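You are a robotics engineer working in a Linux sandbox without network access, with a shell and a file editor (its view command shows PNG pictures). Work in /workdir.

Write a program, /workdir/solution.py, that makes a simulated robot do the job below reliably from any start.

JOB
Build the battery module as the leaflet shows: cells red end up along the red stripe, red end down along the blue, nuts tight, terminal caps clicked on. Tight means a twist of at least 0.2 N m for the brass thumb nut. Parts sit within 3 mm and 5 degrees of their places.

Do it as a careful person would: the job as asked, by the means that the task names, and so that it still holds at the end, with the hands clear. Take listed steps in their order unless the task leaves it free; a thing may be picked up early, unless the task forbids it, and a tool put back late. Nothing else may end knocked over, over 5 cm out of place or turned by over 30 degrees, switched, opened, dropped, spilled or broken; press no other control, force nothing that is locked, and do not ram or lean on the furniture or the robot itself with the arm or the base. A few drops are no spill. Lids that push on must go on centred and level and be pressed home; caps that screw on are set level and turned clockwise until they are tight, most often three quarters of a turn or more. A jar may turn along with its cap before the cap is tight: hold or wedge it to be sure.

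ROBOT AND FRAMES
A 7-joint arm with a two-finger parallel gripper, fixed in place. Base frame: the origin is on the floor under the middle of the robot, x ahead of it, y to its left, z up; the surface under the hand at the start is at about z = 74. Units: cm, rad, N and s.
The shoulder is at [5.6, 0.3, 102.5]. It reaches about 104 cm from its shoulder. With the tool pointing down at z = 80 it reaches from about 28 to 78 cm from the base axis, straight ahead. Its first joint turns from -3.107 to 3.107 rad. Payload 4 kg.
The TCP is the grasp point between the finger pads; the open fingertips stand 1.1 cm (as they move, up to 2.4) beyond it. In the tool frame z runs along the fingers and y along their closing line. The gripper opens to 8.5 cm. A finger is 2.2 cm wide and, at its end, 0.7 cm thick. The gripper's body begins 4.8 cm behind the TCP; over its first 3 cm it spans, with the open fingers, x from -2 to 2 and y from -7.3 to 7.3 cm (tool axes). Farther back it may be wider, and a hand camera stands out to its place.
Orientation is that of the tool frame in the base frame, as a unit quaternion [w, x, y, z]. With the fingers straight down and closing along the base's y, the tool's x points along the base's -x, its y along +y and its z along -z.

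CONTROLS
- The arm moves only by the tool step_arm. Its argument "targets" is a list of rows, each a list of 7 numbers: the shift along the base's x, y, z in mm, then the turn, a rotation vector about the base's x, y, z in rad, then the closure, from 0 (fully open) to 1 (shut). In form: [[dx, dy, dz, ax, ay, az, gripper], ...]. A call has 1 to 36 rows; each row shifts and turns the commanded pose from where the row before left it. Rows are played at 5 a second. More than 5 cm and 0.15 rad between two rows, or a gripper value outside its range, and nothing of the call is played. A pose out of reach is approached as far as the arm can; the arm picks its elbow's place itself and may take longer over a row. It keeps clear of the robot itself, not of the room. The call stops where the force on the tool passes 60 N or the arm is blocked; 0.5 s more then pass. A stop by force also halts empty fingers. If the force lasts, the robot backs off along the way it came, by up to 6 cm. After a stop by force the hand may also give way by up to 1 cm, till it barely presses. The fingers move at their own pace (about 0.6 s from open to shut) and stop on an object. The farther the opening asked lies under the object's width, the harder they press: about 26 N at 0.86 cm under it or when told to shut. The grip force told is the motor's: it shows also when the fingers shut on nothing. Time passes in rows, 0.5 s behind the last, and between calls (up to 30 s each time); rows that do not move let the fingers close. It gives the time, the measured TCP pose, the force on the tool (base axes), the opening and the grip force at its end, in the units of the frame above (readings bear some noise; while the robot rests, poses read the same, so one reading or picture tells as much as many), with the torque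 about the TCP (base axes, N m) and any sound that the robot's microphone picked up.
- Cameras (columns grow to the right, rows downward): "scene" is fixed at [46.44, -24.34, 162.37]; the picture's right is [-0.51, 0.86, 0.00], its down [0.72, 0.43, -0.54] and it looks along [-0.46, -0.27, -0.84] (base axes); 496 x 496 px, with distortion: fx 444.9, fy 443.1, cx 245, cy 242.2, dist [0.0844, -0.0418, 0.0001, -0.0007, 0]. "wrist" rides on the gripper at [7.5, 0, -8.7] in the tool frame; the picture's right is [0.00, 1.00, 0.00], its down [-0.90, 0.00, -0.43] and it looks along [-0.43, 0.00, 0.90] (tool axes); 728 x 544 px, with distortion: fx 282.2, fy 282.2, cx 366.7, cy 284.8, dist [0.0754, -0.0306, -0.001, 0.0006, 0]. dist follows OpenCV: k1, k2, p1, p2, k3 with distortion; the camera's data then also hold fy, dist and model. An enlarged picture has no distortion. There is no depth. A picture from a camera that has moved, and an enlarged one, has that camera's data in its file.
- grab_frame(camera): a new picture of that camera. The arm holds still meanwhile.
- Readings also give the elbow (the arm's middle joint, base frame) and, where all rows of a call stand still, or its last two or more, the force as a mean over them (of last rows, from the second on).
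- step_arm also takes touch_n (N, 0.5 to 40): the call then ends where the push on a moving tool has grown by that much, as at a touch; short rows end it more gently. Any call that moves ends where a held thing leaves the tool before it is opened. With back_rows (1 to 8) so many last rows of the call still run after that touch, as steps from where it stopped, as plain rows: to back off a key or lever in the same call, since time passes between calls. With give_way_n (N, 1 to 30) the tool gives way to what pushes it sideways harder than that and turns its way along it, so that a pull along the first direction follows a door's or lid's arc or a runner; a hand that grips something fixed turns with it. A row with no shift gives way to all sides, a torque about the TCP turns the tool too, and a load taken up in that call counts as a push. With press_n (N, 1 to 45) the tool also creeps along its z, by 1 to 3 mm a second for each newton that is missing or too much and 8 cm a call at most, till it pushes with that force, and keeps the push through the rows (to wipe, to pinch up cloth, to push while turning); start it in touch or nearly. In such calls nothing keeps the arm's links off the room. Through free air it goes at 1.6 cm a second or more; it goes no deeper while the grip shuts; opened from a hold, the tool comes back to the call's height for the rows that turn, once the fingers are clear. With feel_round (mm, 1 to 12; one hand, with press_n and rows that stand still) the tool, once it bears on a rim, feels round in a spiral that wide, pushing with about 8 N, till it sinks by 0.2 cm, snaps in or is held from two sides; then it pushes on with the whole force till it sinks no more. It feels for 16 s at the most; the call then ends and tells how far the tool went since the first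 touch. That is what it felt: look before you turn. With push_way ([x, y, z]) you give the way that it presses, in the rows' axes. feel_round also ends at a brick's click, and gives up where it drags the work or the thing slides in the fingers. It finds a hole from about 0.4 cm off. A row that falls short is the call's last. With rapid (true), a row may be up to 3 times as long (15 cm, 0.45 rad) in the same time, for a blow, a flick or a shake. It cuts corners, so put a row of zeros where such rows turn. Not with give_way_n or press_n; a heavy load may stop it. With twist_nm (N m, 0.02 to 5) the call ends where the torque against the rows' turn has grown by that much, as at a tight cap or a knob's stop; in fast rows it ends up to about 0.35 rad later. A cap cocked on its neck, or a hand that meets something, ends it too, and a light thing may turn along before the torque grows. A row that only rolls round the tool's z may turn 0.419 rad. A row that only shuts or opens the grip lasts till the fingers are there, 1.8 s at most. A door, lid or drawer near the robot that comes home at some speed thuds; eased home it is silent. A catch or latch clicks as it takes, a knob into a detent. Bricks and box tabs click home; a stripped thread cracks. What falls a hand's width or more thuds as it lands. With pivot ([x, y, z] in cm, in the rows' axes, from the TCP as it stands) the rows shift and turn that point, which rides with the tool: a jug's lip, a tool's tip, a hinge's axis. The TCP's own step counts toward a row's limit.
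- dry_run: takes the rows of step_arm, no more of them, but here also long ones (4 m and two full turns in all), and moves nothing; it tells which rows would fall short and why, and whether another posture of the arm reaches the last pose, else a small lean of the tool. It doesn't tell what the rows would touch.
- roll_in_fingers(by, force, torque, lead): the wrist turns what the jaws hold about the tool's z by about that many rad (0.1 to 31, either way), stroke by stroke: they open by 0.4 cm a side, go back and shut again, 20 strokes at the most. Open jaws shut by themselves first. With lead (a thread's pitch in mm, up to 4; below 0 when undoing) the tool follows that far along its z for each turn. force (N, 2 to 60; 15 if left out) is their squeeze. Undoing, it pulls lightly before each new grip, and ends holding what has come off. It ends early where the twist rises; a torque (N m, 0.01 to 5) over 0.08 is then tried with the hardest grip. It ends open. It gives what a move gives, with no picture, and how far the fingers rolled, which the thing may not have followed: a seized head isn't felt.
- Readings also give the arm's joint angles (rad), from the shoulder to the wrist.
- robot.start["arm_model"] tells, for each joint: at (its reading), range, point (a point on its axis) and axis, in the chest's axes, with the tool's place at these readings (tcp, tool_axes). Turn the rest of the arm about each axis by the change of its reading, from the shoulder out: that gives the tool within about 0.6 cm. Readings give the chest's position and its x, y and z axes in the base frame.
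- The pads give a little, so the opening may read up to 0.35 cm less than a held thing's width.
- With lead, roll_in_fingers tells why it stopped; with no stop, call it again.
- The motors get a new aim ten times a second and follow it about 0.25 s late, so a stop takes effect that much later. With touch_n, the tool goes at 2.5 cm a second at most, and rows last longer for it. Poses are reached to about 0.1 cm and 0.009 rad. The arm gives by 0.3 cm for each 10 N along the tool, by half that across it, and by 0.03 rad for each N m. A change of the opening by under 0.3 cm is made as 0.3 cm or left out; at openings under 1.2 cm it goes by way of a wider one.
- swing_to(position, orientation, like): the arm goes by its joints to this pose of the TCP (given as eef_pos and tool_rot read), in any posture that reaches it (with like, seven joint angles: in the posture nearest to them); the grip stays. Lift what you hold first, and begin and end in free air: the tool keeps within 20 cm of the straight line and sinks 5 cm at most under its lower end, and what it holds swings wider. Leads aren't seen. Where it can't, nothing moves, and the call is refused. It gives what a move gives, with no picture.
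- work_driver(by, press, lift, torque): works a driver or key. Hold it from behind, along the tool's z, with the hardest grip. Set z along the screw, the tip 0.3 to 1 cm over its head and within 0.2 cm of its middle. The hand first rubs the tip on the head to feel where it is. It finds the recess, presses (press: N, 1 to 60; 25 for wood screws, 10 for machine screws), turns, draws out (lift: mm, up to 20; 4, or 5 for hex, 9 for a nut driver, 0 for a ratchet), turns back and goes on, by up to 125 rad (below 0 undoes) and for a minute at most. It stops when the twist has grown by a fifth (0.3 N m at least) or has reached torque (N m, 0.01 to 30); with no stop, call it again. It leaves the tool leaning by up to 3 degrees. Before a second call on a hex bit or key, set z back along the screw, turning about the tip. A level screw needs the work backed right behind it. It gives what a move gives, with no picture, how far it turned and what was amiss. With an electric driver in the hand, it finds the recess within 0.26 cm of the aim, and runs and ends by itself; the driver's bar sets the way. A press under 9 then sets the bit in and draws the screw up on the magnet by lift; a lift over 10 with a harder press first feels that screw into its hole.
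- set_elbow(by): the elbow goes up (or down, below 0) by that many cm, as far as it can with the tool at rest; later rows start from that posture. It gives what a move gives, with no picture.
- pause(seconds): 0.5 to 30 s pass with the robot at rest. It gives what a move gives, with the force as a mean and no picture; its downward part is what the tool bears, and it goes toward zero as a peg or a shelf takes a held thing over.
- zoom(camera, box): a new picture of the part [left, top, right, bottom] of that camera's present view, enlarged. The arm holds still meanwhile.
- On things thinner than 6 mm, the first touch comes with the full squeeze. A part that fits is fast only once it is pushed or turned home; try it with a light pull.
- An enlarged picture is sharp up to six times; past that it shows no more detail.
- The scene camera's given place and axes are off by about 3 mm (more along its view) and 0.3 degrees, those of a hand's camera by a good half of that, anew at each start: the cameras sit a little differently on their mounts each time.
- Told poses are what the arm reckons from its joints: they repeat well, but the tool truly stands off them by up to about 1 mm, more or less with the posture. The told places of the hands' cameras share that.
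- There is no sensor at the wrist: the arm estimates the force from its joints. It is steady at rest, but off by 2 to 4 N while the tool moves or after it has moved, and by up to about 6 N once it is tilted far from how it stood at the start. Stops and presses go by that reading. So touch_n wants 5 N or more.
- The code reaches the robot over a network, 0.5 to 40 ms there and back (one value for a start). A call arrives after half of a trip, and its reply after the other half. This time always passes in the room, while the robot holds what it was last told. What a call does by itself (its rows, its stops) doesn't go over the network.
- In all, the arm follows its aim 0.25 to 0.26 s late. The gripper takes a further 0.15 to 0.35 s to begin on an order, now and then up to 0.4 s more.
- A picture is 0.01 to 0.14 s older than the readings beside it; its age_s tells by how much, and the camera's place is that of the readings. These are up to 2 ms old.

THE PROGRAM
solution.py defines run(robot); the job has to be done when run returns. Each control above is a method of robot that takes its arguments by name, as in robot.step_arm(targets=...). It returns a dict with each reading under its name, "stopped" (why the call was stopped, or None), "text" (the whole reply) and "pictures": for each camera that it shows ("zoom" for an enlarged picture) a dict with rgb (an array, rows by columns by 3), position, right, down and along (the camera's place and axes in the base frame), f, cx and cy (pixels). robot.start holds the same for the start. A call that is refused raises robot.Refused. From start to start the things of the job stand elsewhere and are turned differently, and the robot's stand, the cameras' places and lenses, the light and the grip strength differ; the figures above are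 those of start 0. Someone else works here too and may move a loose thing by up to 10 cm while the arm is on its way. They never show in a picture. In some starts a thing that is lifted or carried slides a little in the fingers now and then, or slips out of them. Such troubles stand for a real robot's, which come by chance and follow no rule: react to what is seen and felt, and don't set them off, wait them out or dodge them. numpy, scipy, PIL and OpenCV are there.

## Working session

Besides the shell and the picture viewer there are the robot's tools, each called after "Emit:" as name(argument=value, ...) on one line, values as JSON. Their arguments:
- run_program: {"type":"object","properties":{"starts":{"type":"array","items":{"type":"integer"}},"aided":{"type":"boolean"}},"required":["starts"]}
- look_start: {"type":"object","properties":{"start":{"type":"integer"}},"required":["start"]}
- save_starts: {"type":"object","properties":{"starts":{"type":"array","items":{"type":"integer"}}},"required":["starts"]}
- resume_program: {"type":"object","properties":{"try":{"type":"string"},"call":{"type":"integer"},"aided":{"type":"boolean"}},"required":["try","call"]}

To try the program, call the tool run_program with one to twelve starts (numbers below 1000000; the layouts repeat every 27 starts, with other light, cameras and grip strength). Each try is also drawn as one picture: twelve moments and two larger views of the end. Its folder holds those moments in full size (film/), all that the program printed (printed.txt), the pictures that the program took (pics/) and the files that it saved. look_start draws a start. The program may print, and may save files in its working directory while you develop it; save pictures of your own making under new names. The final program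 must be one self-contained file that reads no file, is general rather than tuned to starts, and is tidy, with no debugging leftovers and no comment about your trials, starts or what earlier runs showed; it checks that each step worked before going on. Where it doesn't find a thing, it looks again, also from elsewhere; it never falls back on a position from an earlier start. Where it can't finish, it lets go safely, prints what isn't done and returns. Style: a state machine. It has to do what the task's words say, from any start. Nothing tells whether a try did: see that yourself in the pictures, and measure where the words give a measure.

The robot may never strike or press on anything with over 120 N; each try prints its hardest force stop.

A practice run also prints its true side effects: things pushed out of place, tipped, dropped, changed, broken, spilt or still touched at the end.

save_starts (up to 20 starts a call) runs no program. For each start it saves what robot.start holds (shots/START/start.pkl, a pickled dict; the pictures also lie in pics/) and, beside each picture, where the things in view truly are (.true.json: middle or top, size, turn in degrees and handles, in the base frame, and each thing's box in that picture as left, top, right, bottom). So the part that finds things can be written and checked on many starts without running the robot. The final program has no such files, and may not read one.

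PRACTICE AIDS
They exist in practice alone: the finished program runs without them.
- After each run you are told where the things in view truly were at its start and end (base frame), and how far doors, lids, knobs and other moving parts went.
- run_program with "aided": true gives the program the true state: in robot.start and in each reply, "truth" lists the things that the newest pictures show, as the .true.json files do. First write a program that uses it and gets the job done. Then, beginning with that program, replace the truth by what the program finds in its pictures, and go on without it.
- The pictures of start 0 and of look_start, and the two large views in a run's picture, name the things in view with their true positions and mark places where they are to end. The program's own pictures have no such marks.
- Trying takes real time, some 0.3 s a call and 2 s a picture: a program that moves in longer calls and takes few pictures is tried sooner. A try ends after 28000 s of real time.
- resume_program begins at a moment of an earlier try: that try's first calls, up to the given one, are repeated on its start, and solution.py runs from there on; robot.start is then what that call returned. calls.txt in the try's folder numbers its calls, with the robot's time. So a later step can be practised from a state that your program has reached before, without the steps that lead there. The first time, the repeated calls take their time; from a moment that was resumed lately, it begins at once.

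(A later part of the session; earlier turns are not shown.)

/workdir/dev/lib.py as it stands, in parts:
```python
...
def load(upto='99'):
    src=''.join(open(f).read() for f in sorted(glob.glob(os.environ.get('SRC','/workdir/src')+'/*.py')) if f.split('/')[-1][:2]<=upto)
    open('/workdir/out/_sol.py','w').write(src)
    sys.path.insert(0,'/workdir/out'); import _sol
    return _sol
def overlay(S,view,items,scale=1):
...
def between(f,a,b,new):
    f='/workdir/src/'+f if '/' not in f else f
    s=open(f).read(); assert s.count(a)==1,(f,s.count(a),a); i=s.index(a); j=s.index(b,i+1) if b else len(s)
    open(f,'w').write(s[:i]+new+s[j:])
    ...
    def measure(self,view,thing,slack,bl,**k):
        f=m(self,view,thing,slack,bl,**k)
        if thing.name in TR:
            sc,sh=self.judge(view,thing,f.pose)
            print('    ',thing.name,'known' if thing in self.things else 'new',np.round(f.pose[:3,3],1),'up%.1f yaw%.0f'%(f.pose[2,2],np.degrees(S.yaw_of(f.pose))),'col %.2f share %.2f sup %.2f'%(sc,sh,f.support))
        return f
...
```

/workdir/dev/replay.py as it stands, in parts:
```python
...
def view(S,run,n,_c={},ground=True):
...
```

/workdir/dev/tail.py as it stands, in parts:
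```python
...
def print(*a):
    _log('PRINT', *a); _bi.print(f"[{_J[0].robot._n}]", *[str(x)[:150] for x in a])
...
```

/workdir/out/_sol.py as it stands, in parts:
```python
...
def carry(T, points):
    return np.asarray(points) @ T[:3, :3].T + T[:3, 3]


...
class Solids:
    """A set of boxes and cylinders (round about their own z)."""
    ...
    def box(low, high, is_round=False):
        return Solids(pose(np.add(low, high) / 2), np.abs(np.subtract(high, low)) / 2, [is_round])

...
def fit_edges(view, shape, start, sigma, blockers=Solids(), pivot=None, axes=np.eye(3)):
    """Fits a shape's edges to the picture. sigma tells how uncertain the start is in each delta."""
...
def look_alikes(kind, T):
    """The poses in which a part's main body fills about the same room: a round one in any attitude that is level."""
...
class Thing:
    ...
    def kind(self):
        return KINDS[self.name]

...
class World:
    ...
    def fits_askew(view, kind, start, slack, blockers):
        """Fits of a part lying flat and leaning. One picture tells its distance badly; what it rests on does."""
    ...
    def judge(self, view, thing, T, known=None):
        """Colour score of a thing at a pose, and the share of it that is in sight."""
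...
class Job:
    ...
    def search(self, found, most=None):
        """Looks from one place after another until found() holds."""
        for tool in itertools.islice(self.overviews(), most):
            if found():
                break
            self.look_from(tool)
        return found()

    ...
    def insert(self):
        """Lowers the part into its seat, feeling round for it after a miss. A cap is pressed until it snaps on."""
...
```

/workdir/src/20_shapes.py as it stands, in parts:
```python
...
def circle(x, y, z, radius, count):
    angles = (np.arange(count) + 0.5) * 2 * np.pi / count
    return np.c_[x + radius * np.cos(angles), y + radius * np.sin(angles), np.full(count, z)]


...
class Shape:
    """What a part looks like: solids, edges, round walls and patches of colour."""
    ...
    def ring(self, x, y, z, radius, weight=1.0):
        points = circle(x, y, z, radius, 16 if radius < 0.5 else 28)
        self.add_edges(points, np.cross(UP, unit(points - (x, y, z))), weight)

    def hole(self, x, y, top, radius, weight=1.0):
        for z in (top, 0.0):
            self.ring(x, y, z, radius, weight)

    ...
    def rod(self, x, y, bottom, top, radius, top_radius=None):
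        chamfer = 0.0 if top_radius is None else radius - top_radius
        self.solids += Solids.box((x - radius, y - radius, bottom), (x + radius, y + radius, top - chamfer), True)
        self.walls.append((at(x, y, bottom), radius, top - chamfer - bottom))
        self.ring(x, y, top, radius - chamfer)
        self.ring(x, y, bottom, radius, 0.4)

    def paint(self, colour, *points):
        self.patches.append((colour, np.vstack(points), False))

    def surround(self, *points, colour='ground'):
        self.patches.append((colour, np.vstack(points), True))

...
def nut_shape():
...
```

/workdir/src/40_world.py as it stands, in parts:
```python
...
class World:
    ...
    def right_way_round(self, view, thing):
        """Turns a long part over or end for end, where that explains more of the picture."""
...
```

View /workdir/out/m.png

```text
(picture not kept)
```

```bash
cd /workdir && python - <<'E'
import sys; sys.path.insert(0,'dev')
from lib import *
between('20_shapes.py',"def nut_shape():","def cap_shape",'''def nut_shape():
    shape = Shape()
    shape.rod(0, 0, 0.48, 1.4, 1.275, 1.205)
    shape.rod(0, 0, 0, 0.48, 0.69)
    shape.solids += Solids.box((-0.9, -0.9, 0.48), (0.9, 0.9, 1.4), True)
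    shape.ring(0, 0, 1.315, 1.275, 0.4)
    shape.hole(0, 0, 1.4, 0.347, 2.0)
    shape.paint('yellow', *(circle(0, 0, z, r, 10) for z, r in ((1.4, 0.9), (0.9, 1.29), (0, 0.6))))
    shape.surround(circle(0, 0, 0.2, 1.75, 14), circle(0, 0, 1.4, 1.75, 14))
    return shape


''')
E
cat > out/t.py <<'E'
import sys; sys.path.insert(0,'/workdir/dev')
from lib import *; import replay as R
S=load()
v,w,s=R.view(S,'/workdir/runs/019_start63',305); th=[t for t in w.things if t.name=='frame'][0]
w.things.remove(th); 
f=w.measure(v,th,0.3,w.solids()); th.pose=f.pose; print(th.askew,f.support,f.weight,th.middle)
solids=w.solids(but=[th])
for n,T in enumerate(S.look_alikes(th.kind,th.pose)):
    for fit in [S.fit_edges(v,th.kind.shape,T,np.zeros(6),solids),*w.fits_askew(v,th.kind,T,0.3,solids)]:
        print(n,'sup %.3f w %.0f ev %.1f col %.2f'%(fit.support,fit.weight,fit.evidence,w.judge(v,th,fit.pose)[0]),S.carry(fit.pose,th.kind.middle).round(2))
cv2.imwrite('/workdir/out/a.png',overlay(S,v,[('',th.kind.shape,th.pose)])[...,::-1])
E
python out/t.py; python dev/t_pins.py 13:411:nut 13:430:nut 34:428:nut 34:447:nut 34:466:nut 34:486:nut
```

```text
False 0.8689464270623833 459.6 [ -9.23168017 -67.83418031  76.65099509]
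0 sup 0.869 w 460 ev 169.5 col 0.97 [ -9.23 -67.83  76.65]
0 sup 0.507 w 460 ev 3.3 col 0.94 [ -9.21 -67.87  75.74]
0 sup 0.506 w 460 ev 2.6 col 0.94 [ -9.21 -67.87  75.74]
0 sup 0.504 w 460 ev 1.7 col 0.94 [ -9.2  -67.87  75.74]
1 sup 0.982 w 335 ev 161.7 col 0.97 [ -9.23 -67.83  76.65]
1 sup 0.473 w 335 ev -9.0 col 0.92 [ -9.21 -67.72  77.98]
1 sup 0.577 w 335 ev 25.8 col 0.92 [ -9.24 -67.84  77.11]
1 sup 0.983 w 335 ev 162.0 col 0.97 [ -9.23 -67.84  76.63]
13:411:nut 13s [ 48.1 -41.2  74.9] z[-0.  0.  1.] x[ 1. -0.  0.] askew False m 2.26 sup 0.84
13:430:nut 12s [ 36.4 -33.3  74.9] z[-0.  0.  1.] x[ 1. -0.  0.] askew False m 2.28 sup 0.92
34:428:nut 12s [ 41.5 -18.7  74.9] z[0. 0. 1.] x[ 1. -0. -0.] askew False m 2.26 sup 0.83
34:447:nut 12s [ 39.5 -31.8  74.5] z[-0.01  0.06 -1.  ] x[-0.53  0.84  0.06] askew True m 2.06 sup 0.75
34:466:nut 13s [ 36.7 -27.7  75.3] z[ 0.94  0.35 -0.01] x[-0.33  0.91  0.24] askew True m 1.90 sup 0.60
34:486:nut 11s [ 42.  -28.9  74.9] z[0. 0. 1.] x[ 1. -0. -0.] askew False m 2.25 sup 0.86
```

View /workdir/out/m.png

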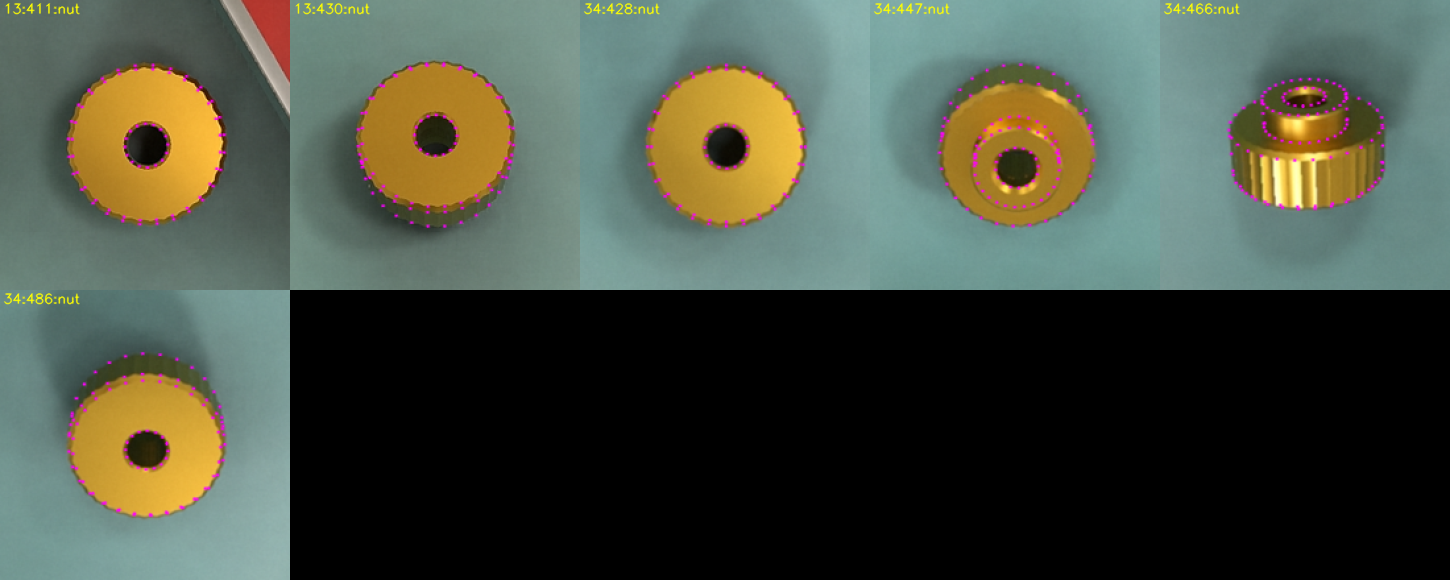

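```bash
cd /workdir && python - <<'E'
import sys; sys.path.insert(0,'dev')
from lib import *
between('40_world.py',"    def right_way_round","    def pinpoint",'''    def right_way_round(self, view, thing):
        """Turns a long part over or end for end, where more of its edges are found and fewer are not."""
        solids = self.solids(but=[thing])
        options = [(fit, T is not first) for first, *others in [look_alikes(thing.kind, thing.pose)]
                   for T in [first, *others] for fit in [fit_edges(view, thing.kind.shape, T, np.zeros(6), solids),
                                                        *self.fits_askew(view, thing.kind, T, 0.3, solids)]]
        par = 0.72 * max(fit.support for fit, _ in options)
        fit, turned = max(options, key=lambda option: (option[0].support - par) * option[0].weight
                          * self.judge(view, thing, option[0].pose)[0])
        if turned:
            thing.pose, thing.askew = fit.pose, True

''')
between('40_world.py',"        options = [(fit, T is not first)","        if turned:",'''        fits = [(fit, turned) for turned, T in enumerate(look_alikes(thing.kind, thing.pose))
                for fit in [fit_edges(view, thing.kind.shape, T, np.zeros(6), solids),
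                            *self.fits_askew(view, thing.kind, T, 0.3, solids)]]
        par = 0.72 * max(fit.support for fit, _ in fits)
        evidence = [(fit.support - par) * fit.weight * self.judge(view, thing, fit.pose)[0] for fit, _ in fits]
        fit, turned = fits[np.argmax(evidence)]
''')
between('30_vision.py',"    @property\n    def evidence","    @property\n    def plain","")
E
grep -n evidence src/*.py; python dev/t_pins.py 63:305:frame 63:336:frame 62:236:frame 13:272:frame 13:291:frame 55:282:bar 55:293:bar 55:304:bar 55:326:bar 56:333:bar 56:424:bar 56:436:bar 56:467:bar 59:39:cooler 59:66:cooler
```

```text
src/40_world.py:391:        evidence = [(fit.support - par) * fit.weight * self.judge(view, thing, fit.pose)[0] for fit, _ in fits]
src/40_world.py:392:        fit, turned = fits[np.argmax(evidence)]
63:305:frame 20s [ -9.2 -67.8  76.6] z[-0. -0. -1.] x[-0.05  1.   -0.  ] askew True m 2.24 sup 0.87
63:336:frame 19s [ -9.2 -67.8  76.7] z[ 0.   -0.01 -1.  ] x[-0.06  1.   -0.01] askew True m 2.18 sup 0.86
62:236:frame 18s [ 53.9 -26.4  77.5] z[-0.02 -0.07  1.  ] x[0.14 0.99 0.08] askew False m 2.31 sup 0.93
13:272:frame 19s [ 48.  -48.9  82.3] z[-0.07 -0.03  1.  ] x[0.95 0.3  0.08] askew True m 1.92 sup 0.60
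13:291:frame 20s [59.1 -9.1 74.5] z[-0.    0.01  1.  ] x[ 0.95  0.32 -0.  ] askew False m 2.37 sup 0.95
55:282:bar 18s [70.5 -3.6 74.8] z[-0.97  0.2  -0.15] x[ 0.2   0.98 -0.01] askew True m 2.14 sup 0.82
55:293:bar 16s MIRAGE
55:304:bar 20s [70.7 -3.6 74.8] z[-0.97  0.2  -0.16] x[ 0.2   0.98 -0.  ] askew True m 1.97 sup 0.82
55:326:bar 15s [70.3 -3.6 74.8] z[-0.97  0.19 -0.18] x[0.19 0.98 0.01] askew True m 1.80 sup 0.80
56:333:bar 13s [ 29.5 -43.9  74.7] z[ 0.11 -0.99  0.04] x[-0.99 -0.11  0.  ] askew True m 1.91 sup 0.81
56:424:bar 12s [ 29.5 -43.9  74.8] z[ 0.07 -0.98 -0.17] x[-1.   -0.07  0.01] askew True m 1.69 sup 0.74
56:436:bar 15s [ 29.7 -43.9  74.9] z[ 0.07 -0.98 -0.17] x[-1.   -0.07  0.02] askew True m 1.84 sup 0.85
56:467:bar 18s [ 29.9 -45.2  75. ] z[ 0.09 -0.94 -0.34] x[-1.   -0.09  0.01] askew True m 2.12 sup 0.89
59:39:cooler 13s [ 67.  -14.5  76.5] z[-0.    0.01  1.  ] x[ 0.99  0.11 -0.  ] askew True m 2.18 sup 0.91
59:66:cooler 10s [ 67.  -13.8  76.5] z[ 0.   -0.01  1.  ] x[-0.99 -0.16  0.  ] askew True m 1.94 sup 0.72
```

View /workdir/out/m.png

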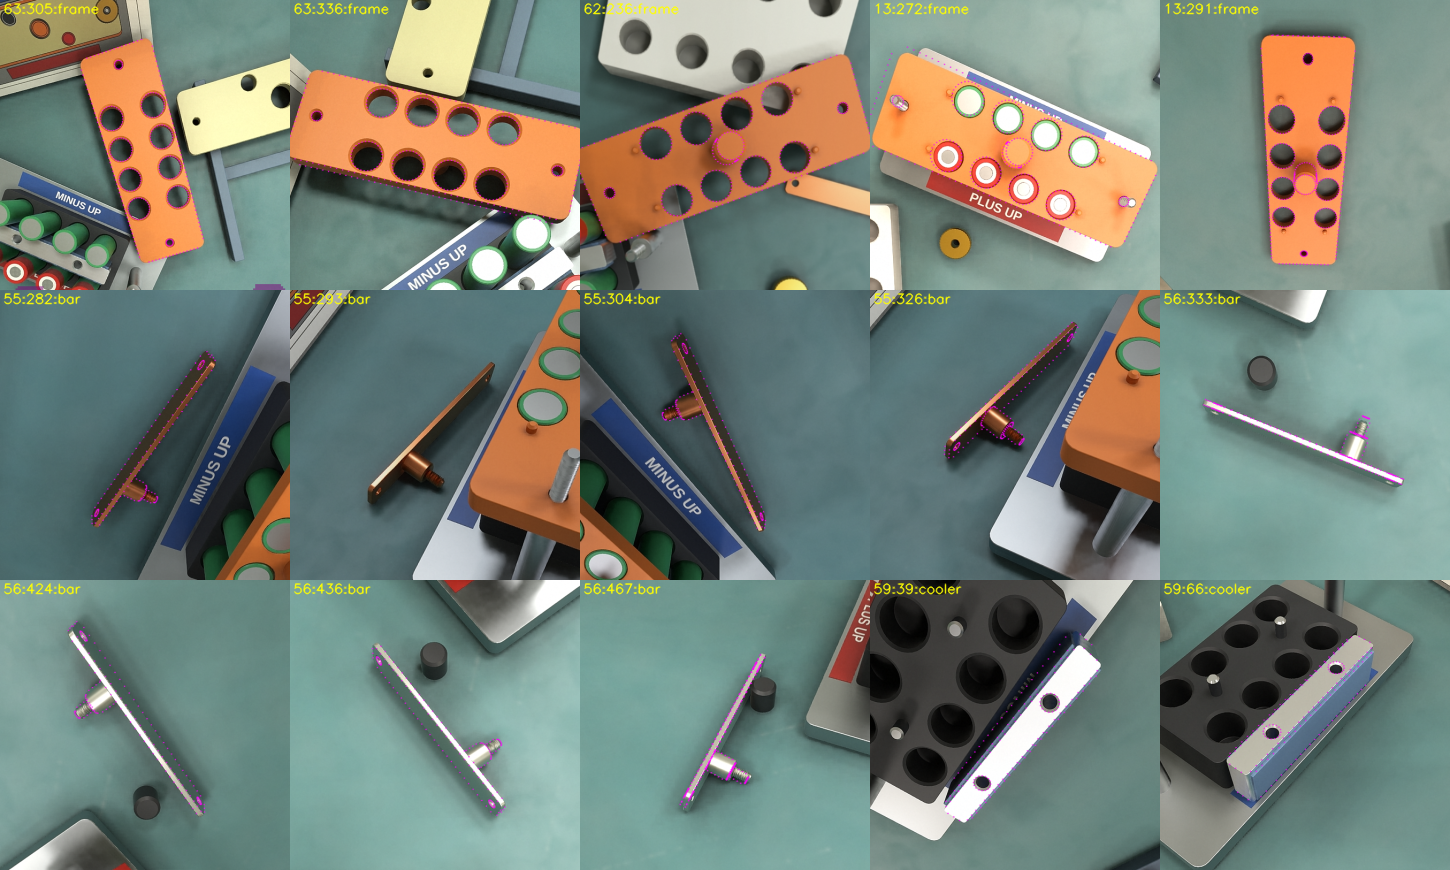

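```bash
cd /workdir && python - <<'E'
import re,glob,collections,numpy as np
D=collections.defaultdict(list)
for f in sorted(glob.glob('runs/019_*/log.txt')):
    st=''
    for l in open(f):
        m=re.search(r'STATE (\w+) ?(.*)',l)
        if m: st=(m.group(1),m.group(2).split(' ')[0])
        m=re.search(r'fit (\d+) (module|base) sup (\S+) sh (\S+) d \[(.*?)\]',l)
        if m and st[0] in('align','verify','tighten'): D[st].append((float(m.group(3)),float(m.group(4)),np.linalg.norm([float(x) for x in m.group(5).split()][:2]),f[14:16]+':'+m.group(1)))
for k,v in sorted(D.items()):
    a=np.array([x[:3] for x in v]); print(k,len(v),'sup',np.percentile(a[:,0],[0,10,50]).round(2),'share',np.percentile(a[:,1],[0,10,50]).round(2),'d',np.percentile(a[:,2],[50,90,100]).round(2),[x[3] for x in v if x[0]<.5][:8])
E
grep -n "nut does not go" runs/01[379]*/log.txt | head; grep -h -B1 -A3 "STATE screw" runs/019_*/log.txt | grep -c left
```

```text
('align', 'black') 8 sup [0.55 0.58 0.62] share [0.3  0.34 0.4 ] d [0.05 0.06 0.07] []
('align', 'cell') 100 sup [0.69 0.74 0.82] share [0.29 0.32 0.43] d [0.04 0.09 0.17] []
('align', 'clamp') 9 sup [0. 0. 0.] share [0. 0. 0.] d [0.   0.06 0.06] ['13:366', '54:300', '57:290', '60:302', '62:320']
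('align', 'cooling') 13 sup [0.87 0.89 0.91] share [0.34 0.35 0.42] d [0.04 0.13 0.15] []
('align', 'copper') 11 sup [0.18 0.69 0.75] share [0.43 0.44 0.5 ] d [0.04 0.08 0.19] ['55:261']
('align', 'first') 9 sup [0.65 0.73 0.79] share [0.35 0.36 0.36] d [0.07 0.1  0.12] []
('align', 'nickel') 8 sup [0.6  0.68 0.74] share [0.42 0.46 0.49] d [0.03 0.06 0.07] []
('align', 'red') 9 sup [0.59 0.61 0.67] share [0.35 0.36 0.61] d [0.05 0.07 0.09] []
('align', 'second') 11 sup [0.66 0.66 0.75] share [0.3  0.33 0.35] d [0.09 0.12 0.13] []
('align', 'upper') 11 sup [0.77 0.83 0.86] share [0.2  0.25 0.34] d [0.04 0.22 0.24] []
('tighten', 'tightening') 16 sup [0.7  0.74 0.8 ] share [0.58 0.6  0.62] d [0.05 0.12 0.13] []
('verify', 'black') 8 sup [0.68 0.7  0.76] share [0.89 0.9  1.  ] d [0.02 0.02 0.03] []
('verify', 'cell') 88 sup [0.69 0.71 0.76] share [0.99 1.   1.  ] d [0.   0.01 0.02] []
('verify', 'clamp') 8 sup [0.73 0.75 0.82] share [1. 1. 1.] d [0.04 0.06 0.08] []
('verify', 'cooling') 11 sup [0.75 0.75 0.8 ] share [1. 1. 1.] d [0.   0.01 0.01] []
('verify', 'copper') 12 sup [0.28 0.29 0.74] share [0.94 0.94 0.94] d [0.02 0.33 0.58] ['55:267', '55:269', '55:271']
('verify', 'first') 8 sup [0.7  0.71 0.74] share [1. 1. 1.] d [0.   0.02 0.05] []
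('verify', 'nickel') 8 sup [0.68 0.73 0.8 ] share [0.92 0.93 0.94] d [0.01 0.01 0.01] []
('verify', 'red') 8 sup [0.73 0.74 0.78] share [0.89 0.9  0.91] d [0.01 0.04 0.05] []
('verify', 'second') 8 sup [0.68 0.72 0.78] share [0.92 0.93 0.98] d [0.04 0.1  0.1 ] []
('verify', 'tightening') 16 sup [0.72 0.74 0.79] share [0.8  0.81 0.94] d [0.04 0.09 0.12] []
('verify', 'upper') 10 sup [0.7  0.71 0.78] share [0.99 0.99 1.  ] d [0.   0.02 0.11] []
runs/019_start13/log.txt:822:[445 902s] PRINT Setback in screw: the nut does not go onto its post
17
```

```bash
cd /workdir; for f in runs/0*/log.txt; do grep -H "Setback" $f | grep -i "left the\|held thing" | grep -v injected | sed 's#runs/##; s#/log.txt##' | cut -c1-150; done
```

```text
011_start7:[117 194s] PRINT Setback in take: stopped in row 5: the held thing left the tool; the commanded pose is now the measured one
012_start0:[220 352s] PRINT Setback in take: stopped in row 4: the held thing left the tool; the commanded pose is now the measured one
012_start7:[134 227s] PRINT Setback in take: stopped in row 5: the held thing left the tool; the commanded pose is now the measured one
013_start12:[101 182s] PRINT Setback in recover: stopped in row 4: the held thing left the tool; the commanded pose is now the measured one
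013_start12:[341 689s] PRINT Setback in bring: stopped in row 11: the held thing left the tool; the commanded pose is now the measured one
013_start34:[82 137s] PRINT Setback in set_down: stopped in row 29: the held thing left the tool; the commanded pose is now the measured one
013_start34:[159 264s] PRINT Setback in take: stopped in row 5: the held thing left the tool; the commanded pose is now the measured one
013_start34:[205 349s] PRINT Setback in take: stopped in row 5: the held thing left the tool; the commanded pose is now the measured one
013_start34:[274 462s] PRINT Setback in set_down: stopped in row 14: the held thing left the tool; the commanded pose is now the measured one
013_start4:[264 429s] PRINT Setback in bring: stopped in row 4: the held thing left the tool; the commanded pose is now the measured one
017_start34:[424 1327s] PRINT Setback in set_down: stopped in row 34: the held thing left the tool; the commanded pose is now the measured one
017_start34:[494 1448s] PRINT Setback in bring: stopped in row 7: the held thing left the tool; the commanded pose is now the measured one
019_start34:[65 105s] PRINT Setback in take: stopped in row 4: the held thing left the tool; the commanded pose is now the measured one
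019_start34:[341 660s] PRINT Setback in bring: stopped in row 15: the held thing left the tool; the commanded pose is now the measured one
019_start34:[423 910s] PRINT Setback in bring: stopped in row 5: the held thing left the tool; the commanded pose is now the measured one
019_start57:[272 452s] PRINT Setback in bring: stopped in row 8: the held thing left the tool; the commanded pose is now the measured one
```

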